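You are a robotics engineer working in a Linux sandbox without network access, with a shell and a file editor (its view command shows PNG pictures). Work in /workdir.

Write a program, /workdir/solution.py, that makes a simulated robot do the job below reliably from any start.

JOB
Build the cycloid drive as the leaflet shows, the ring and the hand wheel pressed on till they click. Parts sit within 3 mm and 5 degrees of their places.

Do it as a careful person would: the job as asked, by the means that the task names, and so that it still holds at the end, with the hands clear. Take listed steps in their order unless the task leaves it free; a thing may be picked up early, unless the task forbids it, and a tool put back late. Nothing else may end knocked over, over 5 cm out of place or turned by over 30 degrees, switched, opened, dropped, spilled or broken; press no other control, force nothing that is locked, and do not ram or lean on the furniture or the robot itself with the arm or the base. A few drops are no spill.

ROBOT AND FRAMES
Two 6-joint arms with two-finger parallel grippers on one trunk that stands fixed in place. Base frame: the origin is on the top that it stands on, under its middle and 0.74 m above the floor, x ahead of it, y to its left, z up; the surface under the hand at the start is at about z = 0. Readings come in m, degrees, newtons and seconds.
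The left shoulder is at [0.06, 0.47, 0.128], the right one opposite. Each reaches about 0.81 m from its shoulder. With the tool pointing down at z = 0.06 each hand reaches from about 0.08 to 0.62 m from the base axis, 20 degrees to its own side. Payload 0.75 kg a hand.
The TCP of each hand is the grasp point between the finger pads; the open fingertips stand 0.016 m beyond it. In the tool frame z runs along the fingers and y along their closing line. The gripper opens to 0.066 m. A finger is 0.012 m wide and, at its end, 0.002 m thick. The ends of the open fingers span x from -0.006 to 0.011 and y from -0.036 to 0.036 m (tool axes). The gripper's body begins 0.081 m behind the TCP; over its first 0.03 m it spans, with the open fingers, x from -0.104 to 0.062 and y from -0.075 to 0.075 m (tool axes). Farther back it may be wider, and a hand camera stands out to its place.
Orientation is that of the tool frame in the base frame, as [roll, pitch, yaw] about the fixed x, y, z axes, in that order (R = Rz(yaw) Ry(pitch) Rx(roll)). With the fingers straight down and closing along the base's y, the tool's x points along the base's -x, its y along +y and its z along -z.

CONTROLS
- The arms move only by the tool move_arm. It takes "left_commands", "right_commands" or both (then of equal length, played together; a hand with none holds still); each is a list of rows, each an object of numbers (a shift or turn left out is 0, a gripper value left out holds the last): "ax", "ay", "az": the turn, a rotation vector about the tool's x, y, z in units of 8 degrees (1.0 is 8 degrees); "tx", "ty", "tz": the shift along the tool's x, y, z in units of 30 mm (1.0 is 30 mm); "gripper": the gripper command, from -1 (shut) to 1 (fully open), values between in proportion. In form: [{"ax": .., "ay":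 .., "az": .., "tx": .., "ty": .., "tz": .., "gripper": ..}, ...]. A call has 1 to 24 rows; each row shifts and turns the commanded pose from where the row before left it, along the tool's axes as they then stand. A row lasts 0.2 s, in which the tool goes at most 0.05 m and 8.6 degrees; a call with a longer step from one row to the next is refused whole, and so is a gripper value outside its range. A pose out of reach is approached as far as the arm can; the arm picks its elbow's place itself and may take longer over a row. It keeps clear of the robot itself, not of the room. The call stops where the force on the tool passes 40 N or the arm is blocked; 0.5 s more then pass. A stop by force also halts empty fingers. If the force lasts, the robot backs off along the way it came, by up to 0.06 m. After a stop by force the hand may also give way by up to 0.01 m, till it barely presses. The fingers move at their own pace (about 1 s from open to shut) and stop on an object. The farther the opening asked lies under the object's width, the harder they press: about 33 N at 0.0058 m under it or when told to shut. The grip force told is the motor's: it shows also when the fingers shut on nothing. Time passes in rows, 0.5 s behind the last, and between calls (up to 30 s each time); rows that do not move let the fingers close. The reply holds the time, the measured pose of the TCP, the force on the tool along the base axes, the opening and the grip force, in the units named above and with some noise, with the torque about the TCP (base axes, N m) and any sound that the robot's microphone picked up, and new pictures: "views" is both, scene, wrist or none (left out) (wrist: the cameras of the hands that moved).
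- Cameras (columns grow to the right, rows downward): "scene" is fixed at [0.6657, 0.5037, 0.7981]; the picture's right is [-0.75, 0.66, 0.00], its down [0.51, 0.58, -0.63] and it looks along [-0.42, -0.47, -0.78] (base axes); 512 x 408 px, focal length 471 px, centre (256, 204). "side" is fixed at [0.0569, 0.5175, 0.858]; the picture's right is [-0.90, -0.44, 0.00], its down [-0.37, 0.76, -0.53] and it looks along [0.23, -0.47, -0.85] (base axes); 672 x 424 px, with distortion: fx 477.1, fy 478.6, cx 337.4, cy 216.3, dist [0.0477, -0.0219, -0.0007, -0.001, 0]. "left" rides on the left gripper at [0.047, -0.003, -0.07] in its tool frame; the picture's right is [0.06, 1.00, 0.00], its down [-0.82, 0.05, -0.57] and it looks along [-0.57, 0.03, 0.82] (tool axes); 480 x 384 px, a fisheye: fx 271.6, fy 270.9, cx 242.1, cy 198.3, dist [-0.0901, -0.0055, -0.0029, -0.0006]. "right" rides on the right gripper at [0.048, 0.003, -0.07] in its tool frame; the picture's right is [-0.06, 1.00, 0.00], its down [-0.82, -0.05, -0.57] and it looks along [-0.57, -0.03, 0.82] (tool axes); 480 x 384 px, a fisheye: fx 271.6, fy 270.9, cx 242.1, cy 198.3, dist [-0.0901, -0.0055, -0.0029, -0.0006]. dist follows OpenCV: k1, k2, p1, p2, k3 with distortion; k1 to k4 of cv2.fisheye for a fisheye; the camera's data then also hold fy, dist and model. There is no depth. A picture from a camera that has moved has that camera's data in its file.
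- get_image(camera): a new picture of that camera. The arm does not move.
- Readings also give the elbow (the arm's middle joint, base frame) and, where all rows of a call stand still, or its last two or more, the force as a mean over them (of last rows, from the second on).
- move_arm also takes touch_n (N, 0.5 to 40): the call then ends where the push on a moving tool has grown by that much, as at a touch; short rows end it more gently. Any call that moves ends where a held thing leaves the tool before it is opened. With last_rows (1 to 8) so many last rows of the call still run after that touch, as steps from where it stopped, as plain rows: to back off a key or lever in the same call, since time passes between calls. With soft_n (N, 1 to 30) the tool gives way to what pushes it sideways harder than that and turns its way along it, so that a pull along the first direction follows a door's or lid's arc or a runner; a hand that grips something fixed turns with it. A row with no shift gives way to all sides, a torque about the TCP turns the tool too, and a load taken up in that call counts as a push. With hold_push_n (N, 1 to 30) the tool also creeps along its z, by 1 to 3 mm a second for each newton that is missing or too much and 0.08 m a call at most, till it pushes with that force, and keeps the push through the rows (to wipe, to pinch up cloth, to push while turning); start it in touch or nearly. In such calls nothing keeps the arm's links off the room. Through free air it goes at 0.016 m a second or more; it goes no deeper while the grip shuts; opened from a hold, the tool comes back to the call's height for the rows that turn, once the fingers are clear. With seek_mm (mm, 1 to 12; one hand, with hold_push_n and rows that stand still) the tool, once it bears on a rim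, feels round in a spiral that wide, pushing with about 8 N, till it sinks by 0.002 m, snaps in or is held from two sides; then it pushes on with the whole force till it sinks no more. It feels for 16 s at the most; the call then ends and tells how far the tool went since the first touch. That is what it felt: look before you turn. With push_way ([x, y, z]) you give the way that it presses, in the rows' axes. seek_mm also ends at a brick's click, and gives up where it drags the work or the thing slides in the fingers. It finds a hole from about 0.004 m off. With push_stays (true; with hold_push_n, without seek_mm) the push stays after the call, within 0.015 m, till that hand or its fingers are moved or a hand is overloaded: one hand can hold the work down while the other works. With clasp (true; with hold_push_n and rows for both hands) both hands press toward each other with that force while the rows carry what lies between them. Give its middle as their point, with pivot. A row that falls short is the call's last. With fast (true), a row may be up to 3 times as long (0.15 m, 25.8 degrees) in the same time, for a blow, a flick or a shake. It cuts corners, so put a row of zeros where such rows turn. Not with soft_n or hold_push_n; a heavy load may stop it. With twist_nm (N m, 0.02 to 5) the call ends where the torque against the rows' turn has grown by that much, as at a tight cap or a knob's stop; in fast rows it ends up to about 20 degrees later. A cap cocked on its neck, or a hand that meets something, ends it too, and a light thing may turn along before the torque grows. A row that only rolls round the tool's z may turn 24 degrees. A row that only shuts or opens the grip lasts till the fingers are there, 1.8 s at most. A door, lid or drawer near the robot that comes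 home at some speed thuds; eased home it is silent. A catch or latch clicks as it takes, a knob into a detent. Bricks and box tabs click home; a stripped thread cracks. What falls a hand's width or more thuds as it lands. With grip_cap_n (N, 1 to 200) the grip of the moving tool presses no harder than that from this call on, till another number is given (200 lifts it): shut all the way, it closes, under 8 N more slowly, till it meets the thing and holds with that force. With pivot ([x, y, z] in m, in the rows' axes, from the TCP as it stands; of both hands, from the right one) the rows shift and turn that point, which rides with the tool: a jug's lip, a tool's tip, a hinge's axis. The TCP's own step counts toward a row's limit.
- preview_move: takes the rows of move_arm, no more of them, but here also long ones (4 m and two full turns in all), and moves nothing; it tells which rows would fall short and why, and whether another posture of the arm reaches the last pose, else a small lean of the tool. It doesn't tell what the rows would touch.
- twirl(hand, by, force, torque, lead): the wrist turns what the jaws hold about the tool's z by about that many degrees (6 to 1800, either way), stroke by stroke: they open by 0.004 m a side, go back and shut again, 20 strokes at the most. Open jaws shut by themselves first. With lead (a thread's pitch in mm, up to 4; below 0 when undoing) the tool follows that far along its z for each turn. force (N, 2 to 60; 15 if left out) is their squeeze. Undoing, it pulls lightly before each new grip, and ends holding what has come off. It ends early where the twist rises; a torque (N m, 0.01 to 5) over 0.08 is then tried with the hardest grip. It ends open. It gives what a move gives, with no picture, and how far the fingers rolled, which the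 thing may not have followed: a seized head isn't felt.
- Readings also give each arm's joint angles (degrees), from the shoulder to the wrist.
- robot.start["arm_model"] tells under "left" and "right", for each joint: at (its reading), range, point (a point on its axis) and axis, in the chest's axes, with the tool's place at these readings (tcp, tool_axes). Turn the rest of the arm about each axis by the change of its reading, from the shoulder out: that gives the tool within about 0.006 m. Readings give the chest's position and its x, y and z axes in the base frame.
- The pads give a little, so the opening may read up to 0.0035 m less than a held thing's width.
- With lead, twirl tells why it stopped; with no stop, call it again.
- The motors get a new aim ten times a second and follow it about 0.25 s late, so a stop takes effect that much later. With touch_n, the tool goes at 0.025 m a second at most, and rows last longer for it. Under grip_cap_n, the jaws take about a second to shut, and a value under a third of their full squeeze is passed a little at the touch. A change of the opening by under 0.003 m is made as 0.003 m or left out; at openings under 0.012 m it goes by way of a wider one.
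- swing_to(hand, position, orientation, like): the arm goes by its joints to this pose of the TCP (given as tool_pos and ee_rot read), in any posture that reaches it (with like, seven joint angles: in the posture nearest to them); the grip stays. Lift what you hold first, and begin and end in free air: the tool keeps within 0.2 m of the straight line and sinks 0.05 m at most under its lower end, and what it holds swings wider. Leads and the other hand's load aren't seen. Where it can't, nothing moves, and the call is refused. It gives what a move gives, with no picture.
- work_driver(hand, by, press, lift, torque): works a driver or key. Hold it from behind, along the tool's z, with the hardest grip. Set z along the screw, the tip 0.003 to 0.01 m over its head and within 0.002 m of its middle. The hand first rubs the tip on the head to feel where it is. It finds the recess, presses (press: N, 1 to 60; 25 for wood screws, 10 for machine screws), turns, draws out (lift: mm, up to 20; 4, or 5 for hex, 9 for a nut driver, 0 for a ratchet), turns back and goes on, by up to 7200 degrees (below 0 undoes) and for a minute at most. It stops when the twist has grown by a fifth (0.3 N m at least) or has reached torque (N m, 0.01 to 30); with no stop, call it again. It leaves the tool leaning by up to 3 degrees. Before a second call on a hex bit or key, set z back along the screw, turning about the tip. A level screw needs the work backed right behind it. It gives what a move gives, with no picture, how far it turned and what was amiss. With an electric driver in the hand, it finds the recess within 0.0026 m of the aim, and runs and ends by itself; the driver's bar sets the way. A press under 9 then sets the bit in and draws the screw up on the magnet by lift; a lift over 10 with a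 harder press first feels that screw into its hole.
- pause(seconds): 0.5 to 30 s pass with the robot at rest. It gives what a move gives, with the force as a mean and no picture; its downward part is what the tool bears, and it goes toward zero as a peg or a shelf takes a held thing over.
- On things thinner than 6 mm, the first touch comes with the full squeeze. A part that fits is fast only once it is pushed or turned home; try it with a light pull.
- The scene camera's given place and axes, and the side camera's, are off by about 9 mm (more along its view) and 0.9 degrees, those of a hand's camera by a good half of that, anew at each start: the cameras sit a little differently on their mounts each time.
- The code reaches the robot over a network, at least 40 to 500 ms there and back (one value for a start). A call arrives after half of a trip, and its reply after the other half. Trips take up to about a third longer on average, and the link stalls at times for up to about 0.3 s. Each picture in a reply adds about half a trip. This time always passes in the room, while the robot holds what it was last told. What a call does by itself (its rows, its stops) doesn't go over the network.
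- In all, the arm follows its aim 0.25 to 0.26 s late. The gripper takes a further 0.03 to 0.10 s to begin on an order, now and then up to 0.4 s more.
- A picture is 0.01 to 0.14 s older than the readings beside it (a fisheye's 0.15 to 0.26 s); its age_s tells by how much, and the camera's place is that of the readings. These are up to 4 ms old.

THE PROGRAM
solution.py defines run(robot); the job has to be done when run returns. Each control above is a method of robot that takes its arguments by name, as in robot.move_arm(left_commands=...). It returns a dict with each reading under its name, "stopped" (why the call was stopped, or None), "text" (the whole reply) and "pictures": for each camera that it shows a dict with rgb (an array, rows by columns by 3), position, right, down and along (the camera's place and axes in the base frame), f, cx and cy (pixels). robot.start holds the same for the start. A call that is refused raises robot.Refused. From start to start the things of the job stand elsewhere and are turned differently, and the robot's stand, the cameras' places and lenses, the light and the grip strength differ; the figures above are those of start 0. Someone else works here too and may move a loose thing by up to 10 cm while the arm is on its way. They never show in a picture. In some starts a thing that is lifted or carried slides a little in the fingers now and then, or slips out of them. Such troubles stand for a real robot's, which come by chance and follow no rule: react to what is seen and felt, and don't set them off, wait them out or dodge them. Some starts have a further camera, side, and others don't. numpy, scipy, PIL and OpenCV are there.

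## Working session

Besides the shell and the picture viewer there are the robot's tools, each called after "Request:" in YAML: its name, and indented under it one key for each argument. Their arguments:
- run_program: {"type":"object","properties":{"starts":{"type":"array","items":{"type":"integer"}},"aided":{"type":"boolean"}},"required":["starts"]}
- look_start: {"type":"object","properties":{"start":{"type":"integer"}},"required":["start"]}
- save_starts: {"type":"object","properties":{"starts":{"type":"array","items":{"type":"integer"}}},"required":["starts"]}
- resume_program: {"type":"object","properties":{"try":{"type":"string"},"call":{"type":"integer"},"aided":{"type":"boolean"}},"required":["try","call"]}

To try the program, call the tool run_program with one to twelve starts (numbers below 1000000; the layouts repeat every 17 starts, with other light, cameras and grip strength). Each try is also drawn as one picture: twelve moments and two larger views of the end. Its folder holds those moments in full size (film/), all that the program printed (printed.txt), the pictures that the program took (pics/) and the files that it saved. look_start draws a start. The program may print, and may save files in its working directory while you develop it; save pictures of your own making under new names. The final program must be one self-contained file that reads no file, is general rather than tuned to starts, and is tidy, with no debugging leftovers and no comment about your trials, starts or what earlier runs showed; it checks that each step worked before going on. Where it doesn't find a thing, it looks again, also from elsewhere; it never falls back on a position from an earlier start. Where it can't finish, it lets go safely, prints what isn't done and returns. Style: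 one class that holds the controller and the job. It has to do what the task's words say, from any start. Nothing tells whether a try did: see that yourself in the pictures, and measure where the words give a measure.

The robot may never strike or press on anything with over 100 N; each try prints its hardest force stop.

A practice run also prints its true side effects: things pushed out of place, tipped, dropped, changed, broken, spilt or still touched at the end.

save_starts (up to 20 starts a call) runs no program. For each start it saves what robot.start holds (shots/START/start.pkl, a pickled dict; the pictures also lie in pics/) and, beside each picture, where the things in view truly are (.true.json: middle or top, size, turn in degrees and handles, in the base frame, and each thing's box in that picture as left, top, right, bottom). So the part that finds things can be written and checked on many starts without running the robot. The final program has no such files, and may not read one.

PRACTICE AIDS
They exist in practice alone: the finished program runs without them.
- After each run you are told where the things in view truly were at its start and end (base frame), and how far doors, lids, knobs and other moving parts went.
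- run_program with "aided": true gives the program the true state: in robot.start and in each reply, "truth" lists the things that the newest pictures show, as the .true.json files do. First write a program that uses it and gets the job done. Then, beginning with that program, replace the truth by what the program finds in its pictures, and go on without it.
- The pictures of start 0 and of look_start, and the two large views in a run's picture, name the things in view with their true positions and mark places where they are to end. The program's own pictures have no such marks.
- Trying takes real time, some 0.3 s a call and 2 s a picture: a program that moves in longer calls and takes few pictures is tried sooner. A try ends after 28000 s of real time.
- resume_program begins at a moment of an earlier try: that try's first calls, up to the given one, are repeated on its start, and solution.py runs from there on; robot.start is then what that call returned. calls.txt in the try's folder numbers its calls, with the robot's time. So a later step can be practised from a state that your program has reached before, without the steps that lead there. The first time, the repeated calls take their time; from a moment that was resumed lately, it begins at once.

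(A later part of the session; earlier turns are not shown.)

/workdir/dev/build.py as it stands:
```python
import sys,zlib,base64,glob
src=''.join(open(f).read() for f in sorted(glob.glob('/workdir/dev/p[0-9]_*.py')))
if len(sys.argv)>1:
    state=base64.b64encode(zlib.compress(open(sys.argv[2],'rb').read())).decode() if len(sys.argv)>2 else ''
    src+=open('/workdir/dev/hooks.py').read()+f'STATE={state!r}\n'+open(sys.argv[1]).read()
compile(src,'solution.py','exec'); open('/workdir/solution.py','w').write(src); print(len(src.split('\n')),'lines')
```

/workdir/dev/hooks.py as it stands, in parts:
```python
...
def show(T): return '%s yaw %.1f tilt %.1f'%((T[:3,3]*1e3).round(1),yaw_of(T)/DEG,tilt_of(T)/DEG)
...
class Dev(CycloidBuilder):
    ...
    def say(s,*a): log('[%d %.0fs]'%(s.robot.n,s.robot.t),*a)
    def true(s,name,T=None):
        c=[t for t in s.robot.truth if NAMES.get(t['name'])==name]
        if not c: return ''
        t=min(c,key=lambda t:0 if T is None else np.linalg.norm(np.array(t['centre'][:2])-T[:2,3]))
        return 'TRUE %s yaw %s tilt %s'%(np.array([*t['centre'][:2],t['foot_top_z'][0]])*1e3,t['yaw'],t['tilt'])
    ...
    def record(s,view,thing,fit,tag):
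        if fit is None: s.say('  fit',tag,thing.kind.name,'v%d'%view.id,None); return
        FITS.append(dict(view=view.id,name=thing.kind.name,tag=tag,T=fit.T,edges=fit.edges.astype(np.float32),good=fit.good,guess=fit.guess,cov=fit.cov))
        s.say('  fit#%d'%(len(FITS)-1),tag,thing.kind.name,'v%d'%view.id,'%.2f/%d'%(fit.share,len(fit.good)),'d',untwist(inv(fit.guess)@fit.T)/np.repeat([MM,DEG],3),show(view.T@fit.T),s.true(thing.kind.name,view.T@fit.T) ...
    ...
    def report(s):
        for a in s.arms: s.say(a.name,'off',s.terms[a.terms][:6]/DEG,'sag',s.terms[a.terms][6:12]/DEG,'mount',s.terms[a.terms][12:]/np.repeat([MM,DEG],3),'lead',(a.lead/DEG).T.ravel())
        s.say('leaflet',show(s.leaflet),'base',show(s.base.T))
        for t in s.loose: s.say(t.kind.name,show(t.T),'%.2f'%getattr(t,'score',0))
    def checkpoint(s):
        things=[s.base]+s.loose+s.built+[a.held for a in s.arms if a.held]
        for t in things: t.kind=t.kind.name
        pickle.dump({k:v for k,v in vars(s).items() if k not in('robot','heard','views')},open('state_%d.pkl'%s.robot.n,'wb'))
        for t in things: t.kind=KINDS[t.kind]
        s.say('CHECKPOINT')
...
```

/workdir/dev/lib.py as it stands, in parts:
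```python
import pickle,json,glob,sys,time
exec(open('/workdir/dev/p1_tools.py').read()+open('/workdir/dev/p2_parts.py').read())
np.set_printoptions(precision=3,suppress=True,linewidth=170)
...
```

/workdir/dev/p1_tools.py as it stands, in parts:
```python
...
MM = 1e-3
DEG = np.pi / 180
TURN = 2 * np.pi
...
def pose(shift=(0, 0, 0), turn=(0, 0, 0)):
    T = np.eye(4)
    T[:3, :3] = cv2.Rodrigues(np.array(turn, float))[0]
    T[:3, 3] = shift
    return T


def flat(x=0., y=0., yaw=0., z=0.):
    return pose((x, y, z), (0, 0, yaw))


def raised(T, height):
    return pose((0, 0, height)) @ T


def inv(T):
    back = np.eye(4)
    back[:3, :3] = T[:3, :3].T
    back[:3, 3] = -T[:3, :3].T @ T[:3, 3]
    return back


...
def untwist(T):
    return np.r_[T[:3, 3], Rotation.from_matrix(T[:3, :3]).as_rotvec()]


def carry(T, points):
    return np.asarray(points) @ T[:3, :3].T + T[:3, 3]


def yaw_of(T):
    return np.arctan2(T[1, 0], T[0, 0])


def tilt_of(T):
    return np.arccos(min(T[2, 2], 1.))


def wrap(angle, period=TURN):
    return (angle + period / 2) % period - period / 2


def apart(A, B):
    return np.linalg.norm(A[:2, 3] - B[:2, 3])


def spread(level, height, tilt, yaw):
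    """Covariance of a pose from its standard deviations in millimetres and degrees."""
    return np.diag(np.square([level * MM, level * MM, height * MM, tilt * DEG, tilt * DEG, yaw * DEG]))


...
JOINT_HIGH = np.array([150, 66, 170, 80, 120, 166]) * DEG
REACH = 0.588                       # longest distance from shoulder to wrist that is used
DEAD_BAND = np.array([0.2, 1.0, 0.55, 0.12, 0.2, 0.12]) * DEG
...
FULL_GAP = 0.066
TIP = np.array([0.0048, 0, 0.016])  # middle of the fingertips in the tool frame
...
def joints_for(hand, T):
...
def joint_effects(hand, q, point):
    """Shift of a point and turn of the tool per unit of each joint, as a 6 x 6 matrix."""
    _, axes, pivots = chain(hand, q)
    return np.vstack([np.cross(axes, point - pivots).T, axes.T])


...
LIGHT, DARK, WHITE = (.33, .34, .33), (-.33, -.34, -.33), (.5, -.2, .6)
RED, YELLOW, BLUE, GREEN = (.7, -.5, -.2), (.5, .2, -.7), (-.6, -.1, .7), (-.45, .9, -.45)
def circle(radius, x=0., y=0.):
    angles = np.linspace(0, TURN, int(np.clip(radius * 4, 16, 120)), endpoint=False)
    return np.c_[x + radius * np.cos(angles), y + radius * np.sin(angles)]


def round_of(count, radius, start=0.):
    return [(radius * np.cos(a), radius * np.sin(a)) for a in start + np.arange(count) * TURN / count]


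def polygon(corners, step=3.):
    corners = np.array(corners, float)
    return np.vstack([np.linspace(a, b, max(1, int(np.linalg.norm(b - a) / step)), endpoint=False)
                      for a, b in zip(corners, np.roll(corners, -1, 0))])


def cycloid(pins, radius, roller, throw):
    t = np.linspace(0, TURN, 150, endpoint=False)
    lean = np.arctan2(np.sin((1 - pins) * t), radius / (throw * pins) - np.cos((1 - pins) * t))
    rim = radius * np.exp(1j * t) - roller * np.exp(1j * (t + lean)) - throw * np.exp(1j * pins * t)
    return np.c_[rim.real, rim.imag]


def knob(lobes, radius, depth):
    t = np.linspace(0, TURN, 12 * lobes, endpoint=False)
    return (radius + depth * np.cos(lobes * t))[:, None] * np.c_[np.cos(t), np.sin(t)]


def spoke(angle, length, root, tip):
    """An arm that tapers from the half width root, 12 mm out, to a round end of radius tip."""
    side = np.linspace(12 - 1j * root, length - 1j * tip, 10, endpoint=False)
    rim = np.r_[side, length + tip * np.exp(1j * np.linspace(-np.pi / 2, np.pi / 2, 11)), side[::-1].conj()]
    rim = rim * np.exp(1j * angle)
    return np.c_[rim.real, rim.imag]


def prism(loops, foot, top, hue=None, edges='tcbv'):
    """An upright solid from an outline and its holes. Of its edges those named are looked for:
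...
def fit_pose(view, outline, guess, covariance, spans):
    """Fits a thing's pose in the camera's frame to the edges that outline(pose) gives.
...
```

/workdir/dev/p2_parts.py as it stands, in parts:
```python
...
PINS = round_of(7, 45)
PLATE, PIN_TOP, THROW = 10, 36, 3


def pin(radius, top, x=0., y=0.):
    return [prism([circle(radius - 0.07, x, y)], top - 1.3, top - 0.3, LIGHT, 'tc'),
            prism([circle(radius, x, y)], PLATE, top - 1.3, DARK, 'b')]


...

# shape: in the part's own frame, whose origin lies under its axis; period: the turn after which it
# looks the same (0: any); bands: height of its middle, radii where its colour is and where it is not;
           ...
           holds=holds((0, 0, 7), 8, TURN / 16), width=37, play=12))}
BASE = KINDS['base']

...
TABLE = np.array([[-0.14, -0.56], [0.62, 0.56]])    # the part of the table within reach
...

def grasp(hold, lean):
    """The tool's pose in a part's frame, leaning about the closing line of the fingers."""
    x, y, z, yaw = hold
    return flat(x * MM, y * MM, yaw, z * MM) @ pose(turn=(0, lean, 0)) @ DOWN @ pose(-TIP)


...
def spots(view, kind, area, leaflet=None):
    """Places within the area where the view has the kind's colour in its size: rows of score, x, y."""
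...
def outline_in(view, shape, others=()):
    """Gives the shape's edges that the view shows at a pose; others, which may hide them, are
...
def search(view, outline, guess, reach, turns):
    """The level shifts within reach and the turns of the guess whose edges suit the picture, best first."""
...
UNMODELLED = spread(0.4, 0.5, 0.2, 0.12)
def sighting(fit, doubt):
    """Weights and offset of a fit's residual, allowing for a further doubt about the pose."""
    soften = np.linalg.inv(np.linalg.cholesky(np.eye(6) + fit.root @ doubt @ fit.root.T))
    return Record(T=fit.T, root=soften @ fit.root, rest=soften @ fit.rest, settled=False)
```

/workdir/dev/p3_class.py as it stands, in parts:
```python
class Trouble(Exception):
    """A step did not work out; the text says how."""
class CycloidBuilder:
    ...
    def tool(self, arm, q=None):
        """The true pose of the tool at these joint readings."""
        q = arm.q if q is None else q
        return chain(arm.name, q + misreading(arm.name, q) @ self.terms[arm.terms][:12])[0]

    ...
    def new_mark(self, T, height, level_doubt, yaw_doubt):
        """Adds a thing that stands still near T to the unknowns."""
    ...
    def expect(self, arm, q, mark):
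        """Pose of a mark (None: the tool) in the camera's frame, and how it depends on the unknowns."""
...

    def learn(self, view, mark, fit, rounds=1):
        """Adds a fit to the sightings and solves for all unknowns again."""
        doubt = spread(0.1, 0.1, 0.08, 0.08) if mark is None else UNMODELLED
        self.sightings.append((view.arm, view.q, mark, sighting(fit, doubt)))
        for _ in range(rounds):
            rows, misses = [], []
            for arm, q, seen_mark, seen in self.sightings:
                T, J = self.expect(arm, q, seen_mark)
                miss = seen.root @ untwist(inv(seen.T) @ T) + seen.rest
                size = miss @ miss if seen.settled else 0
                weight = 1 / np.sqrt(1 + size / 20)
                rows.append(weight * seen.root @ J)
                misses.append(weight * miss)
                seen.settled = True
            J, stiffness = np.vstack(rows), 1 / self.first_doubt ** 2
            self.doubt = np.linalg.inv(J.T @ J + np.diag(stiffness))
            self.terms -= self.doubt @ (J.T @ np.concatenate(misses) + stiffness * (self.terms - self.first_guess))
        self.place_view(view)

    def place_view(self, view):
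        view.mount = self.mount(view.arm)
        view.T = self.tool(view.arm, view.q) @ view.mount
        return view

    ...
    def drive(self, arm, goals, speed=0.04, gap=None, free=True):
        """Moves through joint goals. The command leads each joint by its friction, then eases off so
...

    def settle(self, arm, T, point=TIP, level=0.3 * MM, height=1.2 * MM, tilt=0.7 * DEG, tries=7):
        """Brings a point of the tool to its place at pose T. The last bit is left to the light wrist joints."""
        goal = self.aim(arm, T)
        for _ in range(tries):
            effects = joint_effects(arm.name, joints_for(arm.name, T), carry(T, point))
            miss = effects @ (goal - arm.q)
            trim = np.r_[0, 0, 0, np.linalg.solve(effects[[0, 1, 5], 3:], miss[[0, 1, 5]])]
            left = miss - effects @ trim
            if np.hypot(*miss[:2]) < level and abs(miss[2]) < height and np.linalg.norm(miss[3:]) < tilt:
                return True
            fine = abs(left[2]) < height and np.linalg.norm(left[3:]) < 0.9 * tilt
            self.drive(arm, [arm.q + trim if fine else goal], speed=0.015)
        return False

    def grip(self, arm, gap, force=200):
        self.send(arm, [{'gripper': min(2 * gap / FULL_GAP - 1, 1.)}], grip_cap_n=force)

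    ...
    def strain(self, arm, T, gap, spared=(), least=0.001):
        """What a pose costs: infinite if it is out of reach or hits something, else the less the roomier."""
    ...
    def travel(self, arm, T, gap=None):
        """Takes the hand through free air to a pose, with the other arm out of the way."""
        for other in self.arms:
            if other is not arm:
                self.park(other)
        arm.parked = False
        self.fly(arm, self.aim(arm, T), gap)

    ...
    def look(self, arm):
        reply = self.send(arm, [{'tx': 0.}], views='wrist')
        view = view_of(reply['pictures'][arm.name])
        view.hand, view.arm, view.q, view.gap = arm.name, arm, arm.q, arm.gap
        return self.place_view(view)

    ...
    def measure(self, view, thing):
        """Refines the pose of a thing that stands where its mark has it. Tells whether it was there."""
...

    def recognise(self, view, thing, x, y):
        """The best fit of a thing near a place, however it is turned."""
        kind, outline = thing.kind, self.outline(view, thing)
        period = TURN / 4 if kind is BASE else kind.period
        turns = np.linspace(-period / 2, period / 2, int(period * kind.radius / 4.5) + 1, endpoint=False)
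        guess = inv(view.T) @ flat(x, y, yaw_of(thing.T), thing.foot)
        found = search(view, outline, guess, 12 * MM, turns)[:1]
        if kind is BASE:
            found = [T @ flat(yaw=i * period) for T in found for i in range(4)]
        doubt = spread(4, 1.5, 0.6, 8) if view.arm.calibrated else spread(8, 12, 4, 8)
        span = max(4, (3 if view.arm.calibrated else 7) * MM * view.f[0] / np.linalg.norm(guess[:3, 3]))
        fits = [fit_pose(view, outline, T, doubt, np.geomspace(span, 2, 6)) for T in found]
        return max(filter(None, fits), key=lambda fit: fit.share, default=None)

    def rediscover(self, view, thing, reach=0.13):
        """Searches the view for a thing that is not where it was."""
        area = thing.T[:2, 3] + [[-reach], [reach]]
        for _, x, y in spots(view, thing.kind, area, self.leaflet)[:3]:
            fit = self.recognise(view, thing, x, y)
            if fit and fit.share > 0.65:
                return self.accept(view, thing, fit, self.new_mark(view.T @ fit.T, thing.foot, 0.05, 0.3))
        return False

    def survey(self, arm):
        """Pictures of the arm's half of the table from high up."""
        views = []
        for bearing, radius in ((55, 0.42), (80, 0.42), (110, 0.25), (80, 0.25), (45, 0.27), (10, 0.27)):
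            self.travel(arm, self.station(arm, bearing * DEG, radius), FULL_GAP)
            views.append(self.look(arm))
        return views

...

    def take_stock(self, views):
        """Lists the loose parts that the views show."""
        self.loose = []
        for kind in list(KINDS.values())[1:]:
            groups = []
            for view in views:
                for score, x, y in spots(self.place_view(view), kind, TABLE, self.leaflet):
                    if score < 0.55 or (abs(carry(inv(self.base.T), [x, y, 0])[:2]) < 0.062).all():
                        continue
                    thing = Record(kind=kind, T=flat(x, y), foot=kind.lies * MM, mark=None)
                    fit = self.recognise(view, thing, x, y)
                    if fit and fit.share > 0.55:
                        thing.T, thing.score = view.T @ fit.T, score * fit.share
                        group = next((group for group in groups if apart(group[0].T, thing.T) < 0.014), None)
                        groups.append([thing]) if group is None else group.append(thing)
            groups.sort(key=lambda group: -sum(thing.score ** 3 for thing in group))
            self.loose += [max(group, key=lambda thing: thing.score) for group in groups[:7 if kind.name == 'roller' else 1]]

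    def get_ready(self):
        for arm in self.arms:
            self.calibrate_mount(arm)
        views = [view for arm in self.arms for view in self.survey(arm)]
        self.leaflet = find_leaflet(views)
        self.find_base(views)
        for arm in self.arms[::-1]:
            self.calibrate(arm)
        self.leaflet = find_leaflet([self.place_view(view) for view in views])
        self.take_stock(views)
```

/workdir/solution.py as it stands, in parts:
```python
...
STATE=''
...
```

View /workdir/dev/g.png

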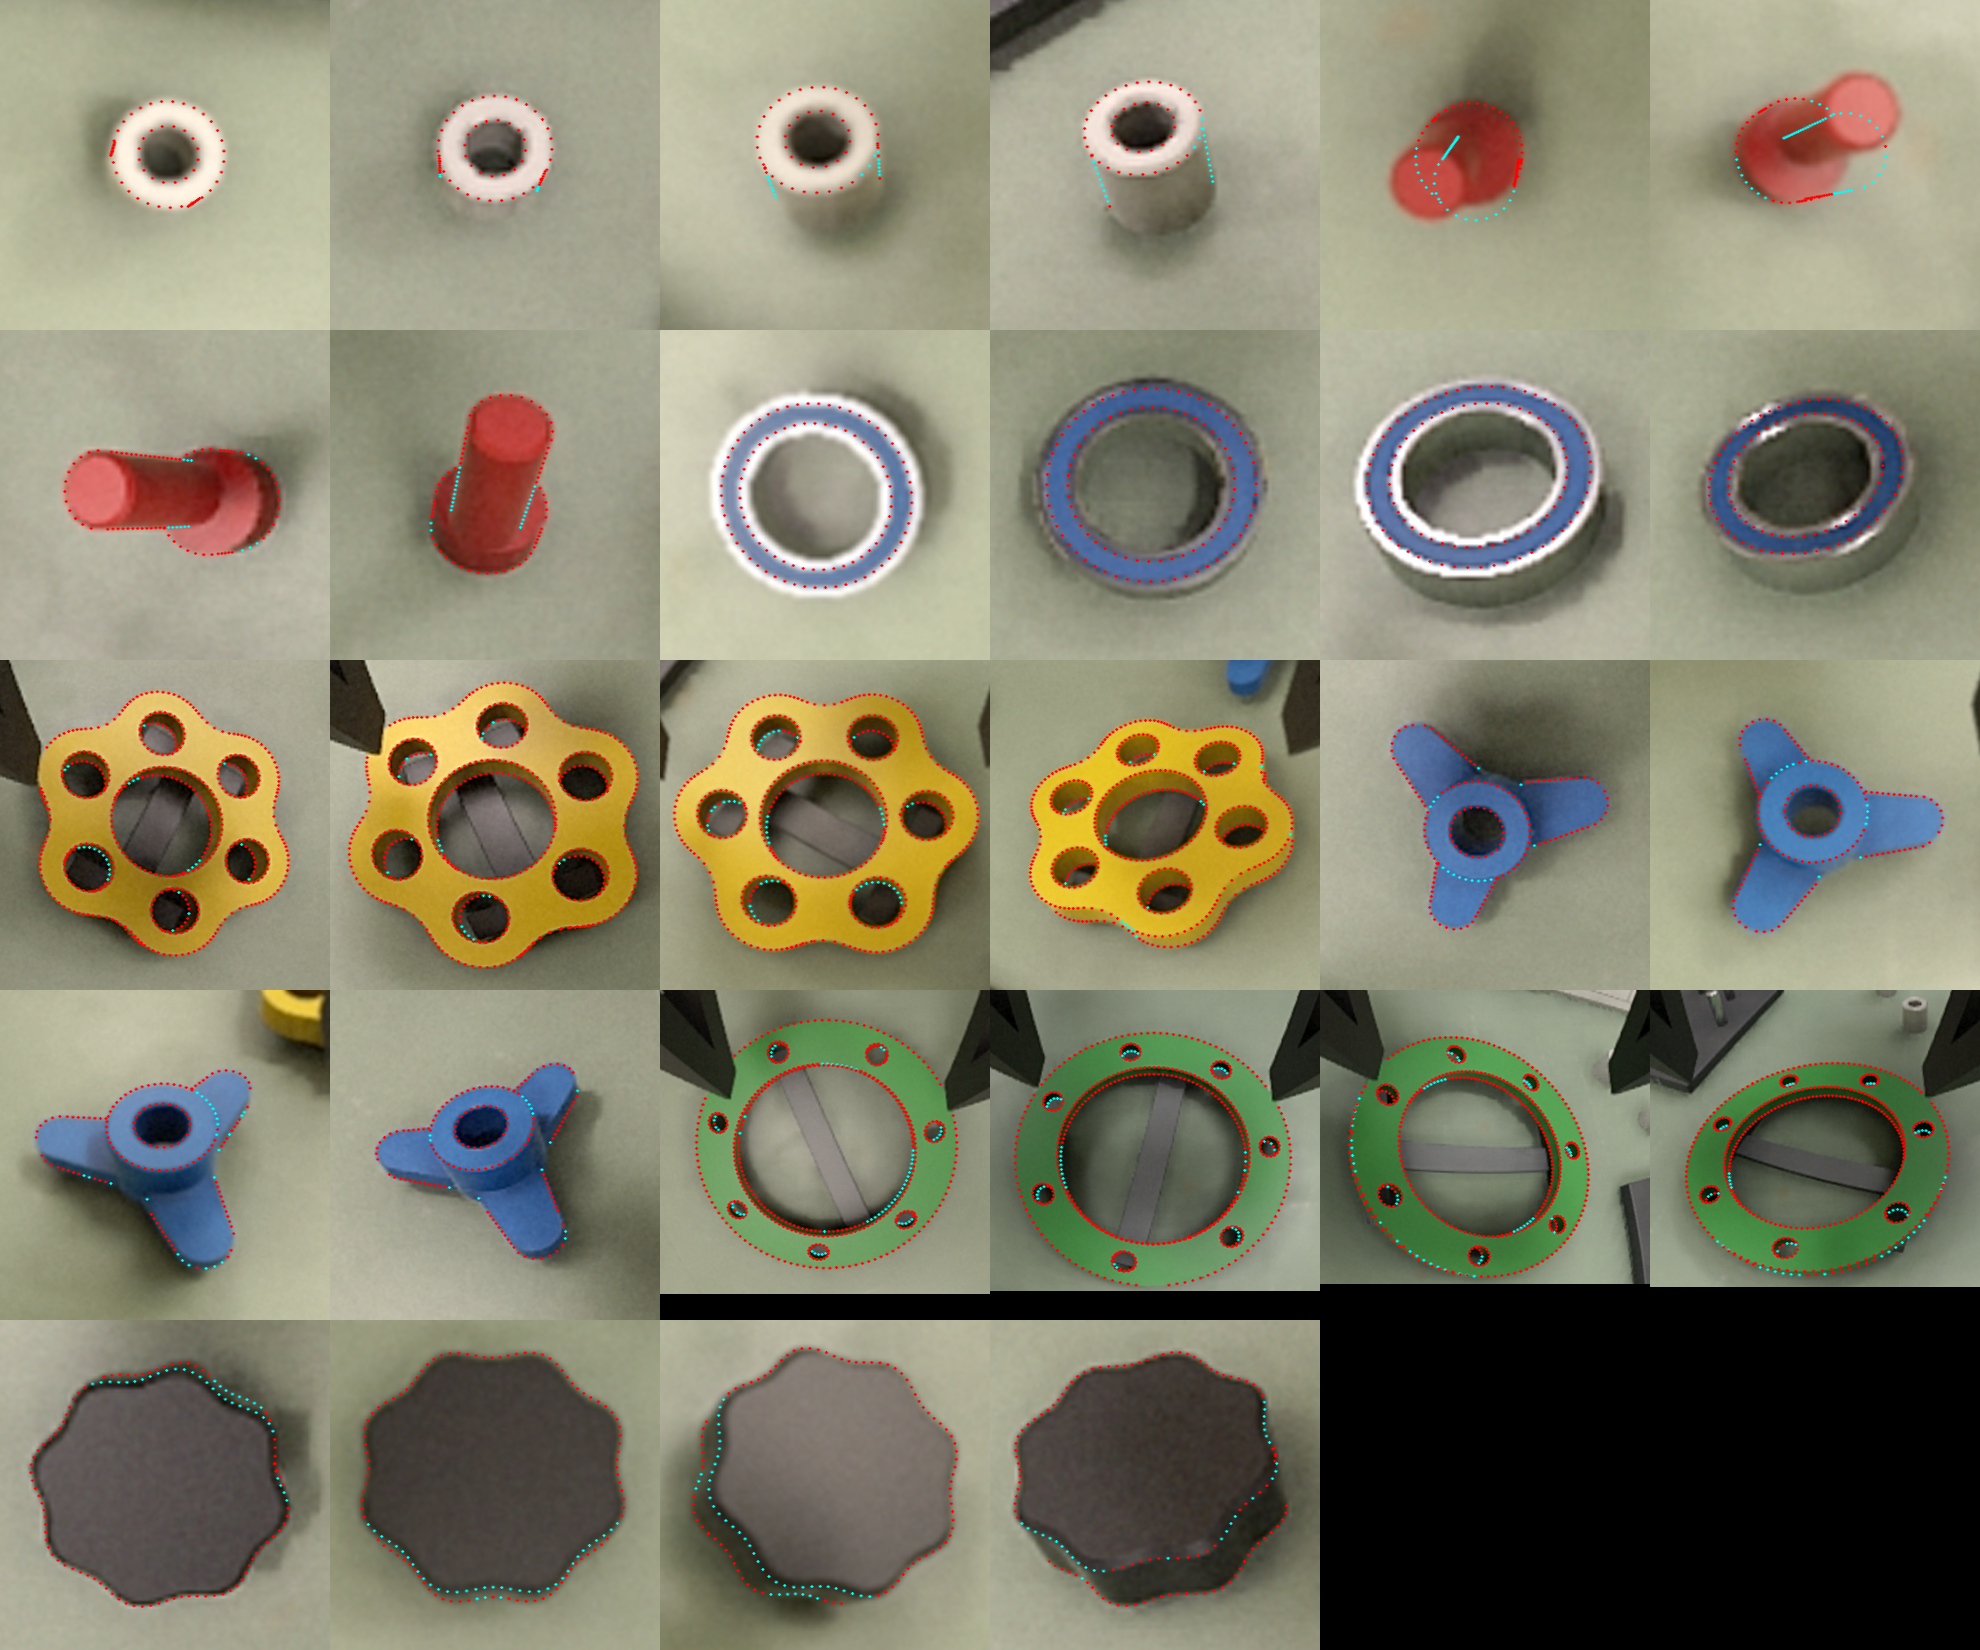

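```bash
cd /workdir; python - <<'E'
s=open('/workdir/dev/p2_parts.py').read()
a=s.index("# shape: in the part's own frame"); b=s.index("BASE = KINDS['base']")
s=s[:a]+'''# shape: in the part's own frame, whose origin lies under its axis (held: the shape to look for in
# the hand); period: the turn after which it looks the same (0: any); bands: height of its middle,
# radii where its colour is and where it is not; lies: its foot's height when found; holds: places
# of the fingertips and turns of the hand; width: the gap of the fingers that hold it; play: by how
# much more they open to pass over it; seat: x and z of its place on the base; gates: the heights
# of its foot at which it has to thread onto something, each with its x there.
KINDS = {kind.name: kind for kind in (
    Record(name='base', period=TURN, radius=88, height=PIN_TOP, lies=0, colour=is_dark, bands=(9, 0, 58, 90, 100),
           shape=[prism([polygon([(-62, -62), (62, -62), (62, 62), (-62, 62)])], 3.3, PLATE, DARK, 'tb')]
           + pin(2.5, 30) + [solid for x, y in PINS for solid in pin(3.5, PIN_TOP, x, y)]),
    Record(name='roller', period=0, radius=8, height=18, lies=0, colour=is_white, bands=(16, 4, 8, 12, 18),
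           shape=[prism([circle(7.88), circle(4.2)], 0, 17.8, WHITE, 'tc')],
           held=[prism([circle(7.88), circle(4.2)], 0.4, 17.8, WHITE, 'tcb')],
           holds=holds((0, 0, 7), 24), width=16, play=12, seat=(0, PLATE), gates=[(PIN_TOP, 0)]),
    Record(name='cam', period=TURN, radius=13, height=42, lies=0, colour=is_red, bands=(18, 0, 6, 26, 32),
           shape=[prism([circle(9.55, THROW)], 0.5, 10, RED, 'tbv'), prism([circle(6)], 10, 41.2, RED, 'tv')],
           holds=holds((0, 0, 27), 24), width=12, play=14, seat=(0, PLATE), gates=[(30, 0)]),
    Record(name='bearing', period=0, radius=16, height=10, lies=0, colour=is_bluish, bands=(10, 11, 15, 19, 25),
           shape=[prism([circle(16), circle(10)], 0, 9.6), prism([circle(14.5), circle(11.5)], 9.6, 10, BLUE, 'ts')],
           holds=holds((0, 0, 4), 24), width=32, play=10, seat=(THROW, PLATE), gates=[(52, 1), (20, THROW)]),
    Record(name='disc', period=TURN / 6, radius=40, height=10, lies=9, colour=is_yellow, bands=(17, 18, 34, 47, 55),
           shape=[prism([cycloid(7, 45, 8.35, THROW), circle(16.2)]
                        + [circle(6.8, *at) for at in round_of(6, 26.5, 30 * DEG)], 0.4, 10, YELLOW, 'tcb')],
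           holds=holds((0, 0, 5.5), 6), width=44, play=6, seat=(THROW, PLATE), gates=[(28, THROW), (20, THROW)]),
    Record(name='flange', period=TURN / 3, radius=33, height=27, lies=0, colour=is_blue, bands=(22, 7, 13, 40, 46),
           shape=[prism([circle(12.8), circle(6.5)], 14.6, 26.5, BLUE, 'tc')]
           + [prism([spoke(a * DEG, 26.5, 8.5, 6.5)], 8.5, 14.6, BLUE, 'tb') for a in (30, 150, 270)],
           holds=holds((0, 0, 18), 24), width=26, play=12, seat=(0, 12), gates=[(44, 0), (20, 0)]),
    Record(name='ring', period=TURN / 7, radius=54, height=6, lies=9, colour=is_green, bands=(14, 38, 52, 60, 67),
           shape=[prism([circle(53.9), circle(36.4)] + [circle(4.15, *at) for at in PINS], 0.3, 6, GREEN, 'tcb')],
           holds=[(x, y, -1, np.arctan2(y, x) + side * TURN / 4) for x, y in round_of(7, 45, TURN / 14) for side in (-1, 1)],
           width=17.5, play=10, seat=(0, 28), gates=[(PIN_TOP, 0)]),
    Record(name='wheel', period=TURN / 8, radius=20, height=18, lies=0, colour=is_dark, bands=(12, 0, 16, 27, 33),
           shape=[prism([knob(8, 18.8, 0.94)], 4, 16.8, DARK, 'tb')],
           holds=holds((0, 0, 8), 8, TURN / 16), width=37, play=12, seat=(0, 39), gates=[(52, 0)]))}
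'''+s[b:]
s=s.replace("PLATE, PIN_TOP, THROW = 10, 36, 3\n","PLATE, PIN_TOP, THROW = 10, 36, 3.5\n")
s=s.replace("def grasp(hold, lean):","LEANS = np.array([0, 7, -7, 14, -14, 21, -21]) * DEG\n\n\ndef grasp(hold, lean):")
open('/workdir/dev/p2_parts.py','w').write(s)
s=open('/workdir/dev/p1_tools.py').read()
s=s.replace("REACH = 0.588 ","REACH = 0.592 ")
open('/workdir/dev/p1_tools.py','w').write(s)
s=open('/workdir/dev/p3_class.py').read()
a=s.index("    def settle("); b=s.index("    def grip(")
s=s[:a]+'''    def nearest(self, arm, T, point, height=0.):
        """Joints that bring a point of the tool to its place at pose T, and what it misses now. The heavy
        joints can't make small steps well: where it will do they stay, and the wrist makes up for them."""
        goal = self.aim(arm, T)
        effects = joint_effects(arm.name, joints_for(arm.name, T), carry(T, point))
        miss = effects @ (goal - arm.q)
        for staying in ([0, 1, 2], [0, 2], [0]):
            change = np.zeros(6)
            change[staying] = (arm.q - goal)[staying]
            change[3:] = -np.linalg.solve(effects[[0, 1, 5], 3:], (effects @ change)[[0, 1, 5]])
            left = effects @ change
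            if abs(left[2]) < max(height, 0.6 * MM) and np.linalg.norm(left[3:]) < 0.6 * DEG:
                return goal + change, miss
        return goal, miss

    def settle(self, arm, T, point=TIP, level=0.3 * MM, height=1.2 * MM, tries=7):
        """Brings a point of the tool to its place at pose T, as closely as asked."""
        for _ in range(tries):
            goal, miss = self.nearest(arm, T, point, height)
            if np.hypot(*miss[:2]) < level and abs(miss[2]) < height and np.linalg.norm(miss[3:]) < 0.8 * DEG:
                return True
            self.drive(arm, [goal], speed=0.015)
        return False

'''+s[b:]
a=s.index("    def recognise("); b=s.index("    def rediscover(")
s=s[:a]+'''    def recognise(self, view, thing, x, y):
        """The best fit of a thing near a place, however it is turned."""
        kind, outline = thing.kind, self.outline(view, thing)
        period = TURN / 4 if kind is BASE else kind.period
        count = int(period * kind.radius / 4.5) + 1
        guess = inv(view.T) @ flat(x, y, yaw_of(thing.T), thing.foot)
        found = search(view, outline, guess, 12 * MM, (np.arange(count) - count // 2) * period / count)
        found = found[:8 if kind.name == 'cam' else 1]
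        if kind is BASE:
            found = [T @ flat(yaw=i * period) for T in found for i in range(4)]
        doubt = spread(4, 1.5, 0.4, 20 if period else 0.1) if view.arm.calibrated else spread(8, 12, 4, 8)
        span = max(4, (3 if view.arm.calibrated else 7) * MM * view.f[0] / np.linalg.norm(guess[:3, 3]))
        fits = [fit_pose(view, outline, T, doubt, np.geomspace(span, 2, 6)) for T in found]
        return max(filter(None, fits), key=lambda fit: fit.share, default=None)

'''+s[b:]
a=s.index("    def take_stock("); b=s.index("    def get_ready(")
s=s[:a]+'''    def take_stock(self, views):
        """Lists the loose parts that the views show. Those seen by both arms tie the arms' frames together."""
        self.loose = []
        for kind in list(KINDS.values())[1:]:
            groups = []
            for view in views:
                for score, x, y in spots(self.place_view(view), kind, TABLE, self.leaflet):
                    if score < 0.55 or (abs(carry(inv(self.base.T), [x, y, 0])[:2]) < 0.062).all():
                        continue
                    thing = Record(kind=kind, T=flat(x, y), foot=kind.lies * MM, mark=None)
                    fit = self.recognise(view, thing, x, y)
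                    if fit and fit.share > 0.55:
                        seen = Record(thing=thing, view=view, fit=fit, score=score * fit.share)
                        thing.T = view.T @ fit.T
                        group = next((group for group in groups if apart(group[0].thing.T, thing.T) < 0.02), None)
                        groups.append([seen]) if group is None else group.append(seen)
            groups.sort(key=lambda group: -sum(seen.score ** 3 for seen in group))
            for group in groups[:7 if kind.name == 'roller' else 1]:
                group.sort(key=lambda seen: seen.score)
                thing = group[-1].thing
                thing.score = group[-1].score
                mark = self.new_mark(thing.T, thing.foot, 0.05, 0.3)
                for seen in group:
                    if seen.score > 0.7:
                        self.learn(seen.view, mark, seen.fit, rounds=0, unturned=True)
                thing.mark = mark
                self.loose.append(thing)
        self.solve(2)
        for thing in self.loose + [self.base]:
            thing.T = flat(*self.terms[thing.mark.terms], thing.foot)

'''+s[b:]
a=s.index("    def learn("); b=s.index("    def place_view(")
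s=s[:a]+'''    def learn(self, view, mark, fit, rounds=1, unturned=False):
        """Adds a fit to the sightings; if unturned, without what it says about the thing's yaw."""
        doubt = spread(0.1, 0.1, 0.08, 0.08) if mark is None else UNMODELLED + unturned * spread(0.5, 2, 1, 1000)
        self.sightings.append((view.arm, view.q, mark, sighting(fit, doubt)))
        if unturned:
            self.sightings[-1][3].T = fit.T @ flat(yaw=self.terms[mark.terms][2] - yaw_of(view.T @ fit.T))
            self.sightings[-1][3].rest *= 0
        self.solve(rounds)
        self.place_view(view)

    def solve(self, rounds):
        """Solves for all unknowns from all sightings, giving little weight to those that disagree."""
        for _ in range(rounds):
            rows, misses = [], []
            for arm, q, mark, seen in self.sightings:
                T, J = self.expect(arm, q, mark)
                miss = seen.root @ untwist(inv(seen.T) @ T) + seen.rest
                weight = 1 / np.sqrt(1 + miss @ miss / 20) if seen.settled else 1
                rows.append(weight * seen.root @ J)
                misses.append(weight * miss)
                seen.settled = True
            J, stiffness = np.vstack(rows), 1 / self.first_doubt ** 2
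            self.doubt = np.linalg.inv(J.T @ J + np.diag(stiffness))
            self.terms -= self.doubt @ (J.T @ np.concatenate(misses) + stiffness * (self.terms - self.first_guess))

'''+s[b:]
s=s.replace("((55, 0.42), (80, 0.42), (110, 0.25), (80, 0.25), (45, 0.27), (10, 0.27))","((55, 0.42), (80, 0.42), (110, 0.22), (75, 0.22), (40, 0.17), (20, 0.3))")
open('/workdir/dev/p3_class.py','w').write(s)
E
cat > dev/p4_job.py <<'E'

    # ------------------------------------------------------------ planning

    def hover(self, thing_height, T):
        """The pose over T from which a hand can come down or go off."""
        return raised(T, thing_height * MM + 0.035)

    def costs(self, arm, kind, T, lean, spared, rise):
        """For each hold, what it costs to have the part at T and that much higher."""
        gap, found = (kind.width + kind.play) * MM, []
        for hold in kind.holds:
            low = T @ grasp(hold, lean)
            cost = self.strain(arm, low, gap, spared)
            found.append(cost if cost == np.inf else cost + self.strain(arm, raised(low, rise), gap, spared))
        return np.array(found)

    def transfer(self, things, targets, spared=()):
        """The cheapest way for one arm to take one of the things, all of a kind, to one of the poses."""
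        kind, best = things[0].kind, Record(cost=np.inf)
        yaws = np.array(kind.holds)[:, 3]
        turns = yaws[:, None] - yaws
        misfit = np.where(abs(wrap(turns, kind.period)) < 1e-3, 0, np.inf) if kind.period else 0 * turns
        for arm, lean in product(self.arms, LEANS):
            extra = (lean / (10 * DEG)) ** 2 + 0.5 * arm.parked
            if extra >= best.cost:
                continue
            takes = np.array([self.costs(arm, kind, thing.T, lean, [thing], 0.045) for thing in things])
            if takes.min() == np.inf:
                continue
            puts = np.array([self.costs(arm, kind, T, lean, [*things, *spared], 0.05) for T in targets])
            total = extra + takes.min(0)[:, None] + puts.min(0) + misfit
            take, put = np.unravel_index(total.argmin(), total.shape)
            if total[take, put] < best.cost:
                best = Record(cost=total[take, put], arm=arm, thing=things[takes[:, take].argmin()], turn=turns[take, put],
                              target=puts[:, put].argmin(), grasp=grasp(kind.holds[put], lean))
        return best

    def seats(self, kind):
        """The free places for this kind of part, in the base's frame."""
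        x, z = np.array(kind.seat) * MM
        places = [flat(px * MM, py * MM, 0, z) for px, py in PINS] if kind.name == 'roller' else [flat(x, 0, 0, z)]
        return [seat for seat in places if all(part.kind is not kind or apart(part.seat, seat) > 0.01 for part in self.built)]

    # ------------------------------------------------------------ taking a part

    def sight(self, arm, thing, anew=False):
        """Looks at a thing and updates its pose. Anew: it may have shifted since it was last seen."""
        view = self.look(arm)
        if anew:
            thing.mark = self.new_mark(thing.T, thing.foot, 3 * MM, 3 * DEG)
        return self.measure(view, thing) or self.rediscover(view, thing)

    def pick(self, plan):
        """Takes a part as planned. Tells whether it did; if the part has moved, a new plan is needed."""
        arm, thing, kind = plan.arm, plan.thing, plan.thing.kind
        planned = thing.T = thing.T @ flat(yaw=plan.turn)
        above = kind.height * MM - carry(plan.grasp, TIP)[2]
        self.travel(arm, raised(thing.T @ plan.grasp, max(above + 0.03, 0.045)), FULL_GAP)
        if not self.rediscover(self.look(arm), thing, 0.13):
            raise Trouble(f'the {kind.name} is not where it was')
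        if apart(thing.T, planned) > 0.012 or abs(wrap(yaw_of(thing.T) - yaw_of(planned))) > 12 * DEG:
            return False
        self.settle(arm, raised(thing.T @ plan.grasp, above + 0.007), level=1.5 * MM, height=2.5 * MM)
        if not self.sight(arm, thing) or apart(thing.T, planned) > 0.012:
            return False
        self.grip(arm, (kind.width + kind.play) * MM)
        self.settle(arm, raised(thing.T @ plan.grasp, above + 0.002), level=0.6 * MM, height=1.5 * MM)
        self.settle(arm, thing.T @ plan.grasp, level=0.6 * MM, height=0.8 * MM, tries=4)
        self.sight(arm, thing)
        self.grip(arm, 0)
        thing.in_hand = inv(self.tool(arm)) @ thing.T
        thing.in_hand[1, 3] -= (carry(thing.in_hand, carry(plan.grasp, TIP)))[1]
        arm.held = thing
        self.loose = [other for other in self.loose if other is not thing]
        self.check_hold(self.look(arm))
        self.drive(arm, [self.aim(arm, raised(self.tool(arm), 0.045))], speed=0.015)
        return self.check_hold(self.look(arm))

    def check_hold(self, view):
        """Measures how the part sits between the fingers."""
        thing = view.arm.held
        outline = outline_in(view, getattr(thing.kind, 'held', thing.kind.shape))
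        fit = fit_pose(view, outline, inv(view.mount) @ thing.in_hand,
                       spread(0.8, 0.5, 1.5, 2 if thing.kind.period else 0.1), (7, 5, 3, 2, 2))
        self.record(view, thing, fit, 'held')
        if fit is None or fit.share < 0.55:
            return False
        thing.in_hand = view.mount @ fit.T
        return True

    # ------------------------------------------------------------ putting a part in

    def holding_at(self, arm, seat, height, x=None):
        """The tool's pose that has the held part's foot at this height over its seat on the base."""
        over = flat(seat[0, 3] if x is None else x, seat[1, 3], yaw_of(seat), height)
        return self.base.T @ over @ inv(arm.held.in_hand)

    def foot_height(self, arm):
        return (inv(self.base.T) @ self.tool(arm) @ arm.held.in_hand)[2, 3]

    def lower(self, arm, seat, height, x=None):
        """Lowers the held part in short steps till its foot is at this height or it bears on something."""
        for _ in range(12):
            before = self.foot_height(arm)
            aim = max(height, before - 0.006)
            goal, _ = self.nearest(arm, self.holding_at(arm, seat, aim, x), arm.held.in_hand[:3, 3])
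            self.drive(arm, [goal], speed=0.006, free=False)
            now = self.foot_height(arm)
            self.say('    lower aim %.1f' % (aim * 1e3), show(inv(self.base.T @ seat) @ self.tool(arm) @ arm.held.in_hand), 'z %.1f' % (now * 1e3), self.robot.last[arm.name + '_force'])
            if now < height + 1.2 * MM or before - now < 0.3 * (before - aim):
                break
        return self.foot_height(arm)

    def insert(self, arm, seat):
        thing, kind = arm.held, arm.held.kind
        top = max([PIN_TOP * MM] + [part.seat[2, 3] + part.kind.height * MM for part in self.built])
        self.travel(arm, self.holding_at(arm, seat, top + 0.014))
        self.base.mark = self.new_mark(self.base.T, 0., 3 * MM, 2 * DEG)
        for gate, x in kind.gates:
            gate, x = gate * MM, seat[0, 3] + (x - kind.seat[0]) * MM
            for rise, level in ((0.009, 1 * MM), (0.003, 0.25 * MM)) if gate == kind.gates[0][0] * MM else ((0.003, 0.3 * MM),):
                view = self.look(arm)
                self.check_hold(view)
                if not (self.measure(view, self.base) or self.rediscover(view, self.base)):
                    self.say('base not seen')
                self.settle(arm, self.holding_at(arm, seat, gate + rise, x), thing.in_hand[:3, 3], level=level)
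            view = self.look(arm)
            self.check_hold(view)
            self.measure(view, self.base)
            self.settle(arm, self.holding_at(arm, seat, gate + 0.003, x), thing.in_hand[:3, 3], level=0.25 * MM)
            if self.lower(arm, seat, gate - 0.004, x) > gate - 0.002:
                self.say('STUCK at gate', gate)
                self.look(arm)
                return False
        self.lower(arm, seat, seat[2, 3] - 0.002)
        view = self.look(arm)
        self.check_hold(view)
        self.measure(view, self.base)
        return True

    def let_go(self, arm):
        thing = arm.held
        thing.T = self.tool(arm) @ thing.in_hand
        self.grip(arm, (thing.kind.width + 0.6 * thing.kind.play) * MM)
        arm.held = None
        self.drive(arm, [self.aim(arm, raised(self.tool(arm), height)) for height in (0.015, 0.05)], speed=0.012)
        return thing
E
cat > dev/e2.py <<'E'
def experiment(d):
    if not STATE: d.get_ready(); d.report(); d.checkpoint()
    for name in ['roller']*7+['cam','bearing','disc','flange']:
        kind=KINDS[name]
        if not d.seats(kind): continue
        for i in range(3):
            seats=d.seats(kind); things=[t for t in d.loose if t.kind is kind]
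            plan=d.transfer(things,[d.base.T@s for s in seats],[d.base])
            if plan.cost==np.inf: d.say('NO PLAN',name); break
            d.say('PLAN',name,plan.arm.name,'%.1f'%plan.cost,show(plan.thing.T),'lean %.0f'%(180-tilt_of(plan.grasp)/DEG),'seat',plan.target)
            if d.pick(plan) or plan.arm.held: break
        if plan.cost==np.inf: continue
        arm=plan.arm; d.say('gap',arm.gap,arm.squeeze); seat=seats[plan.target]
        ok=d.insert(arm,seat) or d.insert(arm,seat)
        if not ok: d.checkpoint(); return
        t=d.let_go(arm); t.seat=seat; d.built.append(t); d.grip(arm,FULL_GAP); d.sight(arm,d.base,True); d.say('DONE',name,d.true(name,d.base.T@seat)); d.checkpoint()
E
python dev/build.py dev/e2.py
```

```text
1300 lines
```

Request:
run_program:
  starts: [1,6]
  aided: true

```text
start 1: the program ran to its end; ended at 1106 s after 629 calls; force stops 0; side effects: none; picture: runs/010_start1/film.png
truly, at the start (base frame, m): drive base middle [0.278, -0.018, 0.018], turned 51.0 degrees; roller middle [0.109, -0.188, 0.009], turned 3.0 degrees; roller middle [0.347, 0.108, 0.009], turned -60.0 degrees; roller middle [0.081, -0.118, 0.009], turned -47.0 degrees; roller middle [0.257, 0.309, 0.009], turned -53.0 degrees; roller middle [0.122, 0.142, 0.009], turned -126.0 degrees; roller middle [0.04, 0.304, 0.009], turned 176.0 degrees; roller middle [-0.025, 0.327, 0.009], turned -63.0 degrees; eccentric cam middle [0.355, -0.241, 0.021], turned 163.0 degrees; cam bearing middle [0.115, 0.064, 0.005], turned -158.0 degrees; lobed disc middle [0.224, -0.196, 0.014], turned -108.0 degrees; output flange middle [-0.051, -0.3, 0.014], turned 45.0 degrees; pin ring middle [0.233, 0.194, 0.012], turned -86.0 degrees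; hand wheel middle [0.147, -0.014, 0.009], turned 117.0 degrees; leaflet middle [0.488, -0.081, 0.133], turned -90.0 degrees; disc rest middle [0.224, -0.196, 0.005], turned -108.0 degrees
truly, at the end (base frame, m): drive base middle [0.278, -0.018, 0.018], turned 51.0 degrees; roller middle [0.306, -0.054, 0.019], turned 148.0 degrees; roller middle [0.237, -0.038, 0.019], turned -157.0 degrees; roller middle [0.267, -0.062, 0.019], turned 124.0 degrees; roller middle [0.237, 0.002, 0.019], turned -64.0 degrees; roller middle [0.268, 0.026, 0.019], turned -117.0 degrees; roller middle [0.307, 0.017, 0.019], turned 49.0 degrees; roller middle [0.039, 0.392, 0.009], turned -66.0 degrees; eccentric cam middle [0.279, -0.015, 0.031], turned 62.0 degrees; cam bearing middle [0.279, -0.016, 0.015], turned 121.0 degrees; lobed disc middle [0.279, -0.016, 0.015], turned -11.0 degrees; output flange middle [0.282, -0.023, 0.025], turned 51.0 degrees; pin ring middle [0.233, 0.194, 0.012], turned -86.0 degrees; hand wheel middle [0.147, -0.014, 0.009], turned 117.0 degrees; disc rest middle [0.224, -0.196, 0.005], turned -108.0 degrees; leaflet middle [0.488, -0.081, 0.133], turned -90.0 degrees
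calls 629 t 1105.6 real 1324 cpu 52

start 6: the program ran to its end; ended at 487 s after 271 calls; force stops 0; side effects: cy roller3 is still touched; picture: runs/010_start6/film.png
truly, at the start (base frame, m): drive base middle [0.242, 0.017, 0.018], turned -170.0 degrees; roller middle [0.35, 0.308, 0.009], turned 133.0 degrees; roller middle [0.396, 0.268, 0.009], turned 162.0 degrees; roller middle [0.063, 0.1, 0.009], turned 73.0 degrees; roller middle [0.4, -0.051, 0.009], turned -110.0 degrees; roller middle [0.124, -0.067, 0.009], turned 73.0 degrees; roller middle [0.433, -0.119, 0.009], turned 22.0 degrees; roller middle [0.244, 0.135, 0.009], turned 73.0 degrees; eccentric cam middle [0.153, -0.365, 0.021], turned -102.0 degrees; cam bearing middle [0.351, -0.062, 0.005], turned -59.0 degrees; lobed disc middle [0.21, -0.223, 0.014], turned -79.0 degrees; output flange middle [0.344, -0.373, 0.014], turned 48.0 degrees; pin ring middle [0.398, 0.138, 0.012], turned -93.0 degrees; hand wheel middle [0.229, -0.132, 0.009], turned -134.0 degrees; leaflet middle [0.574, -0.063, 0.133], turned -91.0 degrees; disc rest middle [0.21, -0.223, 0.005], turned -79.0 degrees
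truly, at the end (base frame, m): drive base middle [0.242, 0.017, 0.018], turned -170.0 degrees; roller middle [0.35, 0.308, 0.009], turned 133.0 degrees; roller middle [0.396, 0.268, 0.009], turned 162.0 degrees; roller middle [0.285, 0.005, 0.019], turned -148.0 degrees; roller middle [0.209, 0.047, 0.043], turned -72.0 degrees; roller middle [0.259, -0.024, 0.019], turned -80.0 degrees; roller middle [0.433, -0.119, 0.009], turned 22.0 degrees; roller middle [0.22, -0.022, 0.019], turned 177.0 degrees; eccentric cam middle [0.153, -0.365, 0.021], turned -102.0 degrees; cam bearing middle [0.351, -0.062, 0.005], turned -59.0 degrees; lobed disc middle [0.21, -0.223, 0.014], turned -79.0 degrees; output flange middle [0.344, -0.373, 0.014], turned 48.0 degrees; pin ring middle [0.398, 0.138, 0.012], turned -93.0 degrees; hand wheel middle [0.229, -0.132, 0.009], turned -134.0 degrees; ring rest middle [0.398, 0.138, 0.005], turned -93.0 degrees; disc rest middle [0.21, -0.223, 0.005], turned -79.0 degrees
calls 271 t 487.2 real 508 cpu 41
```

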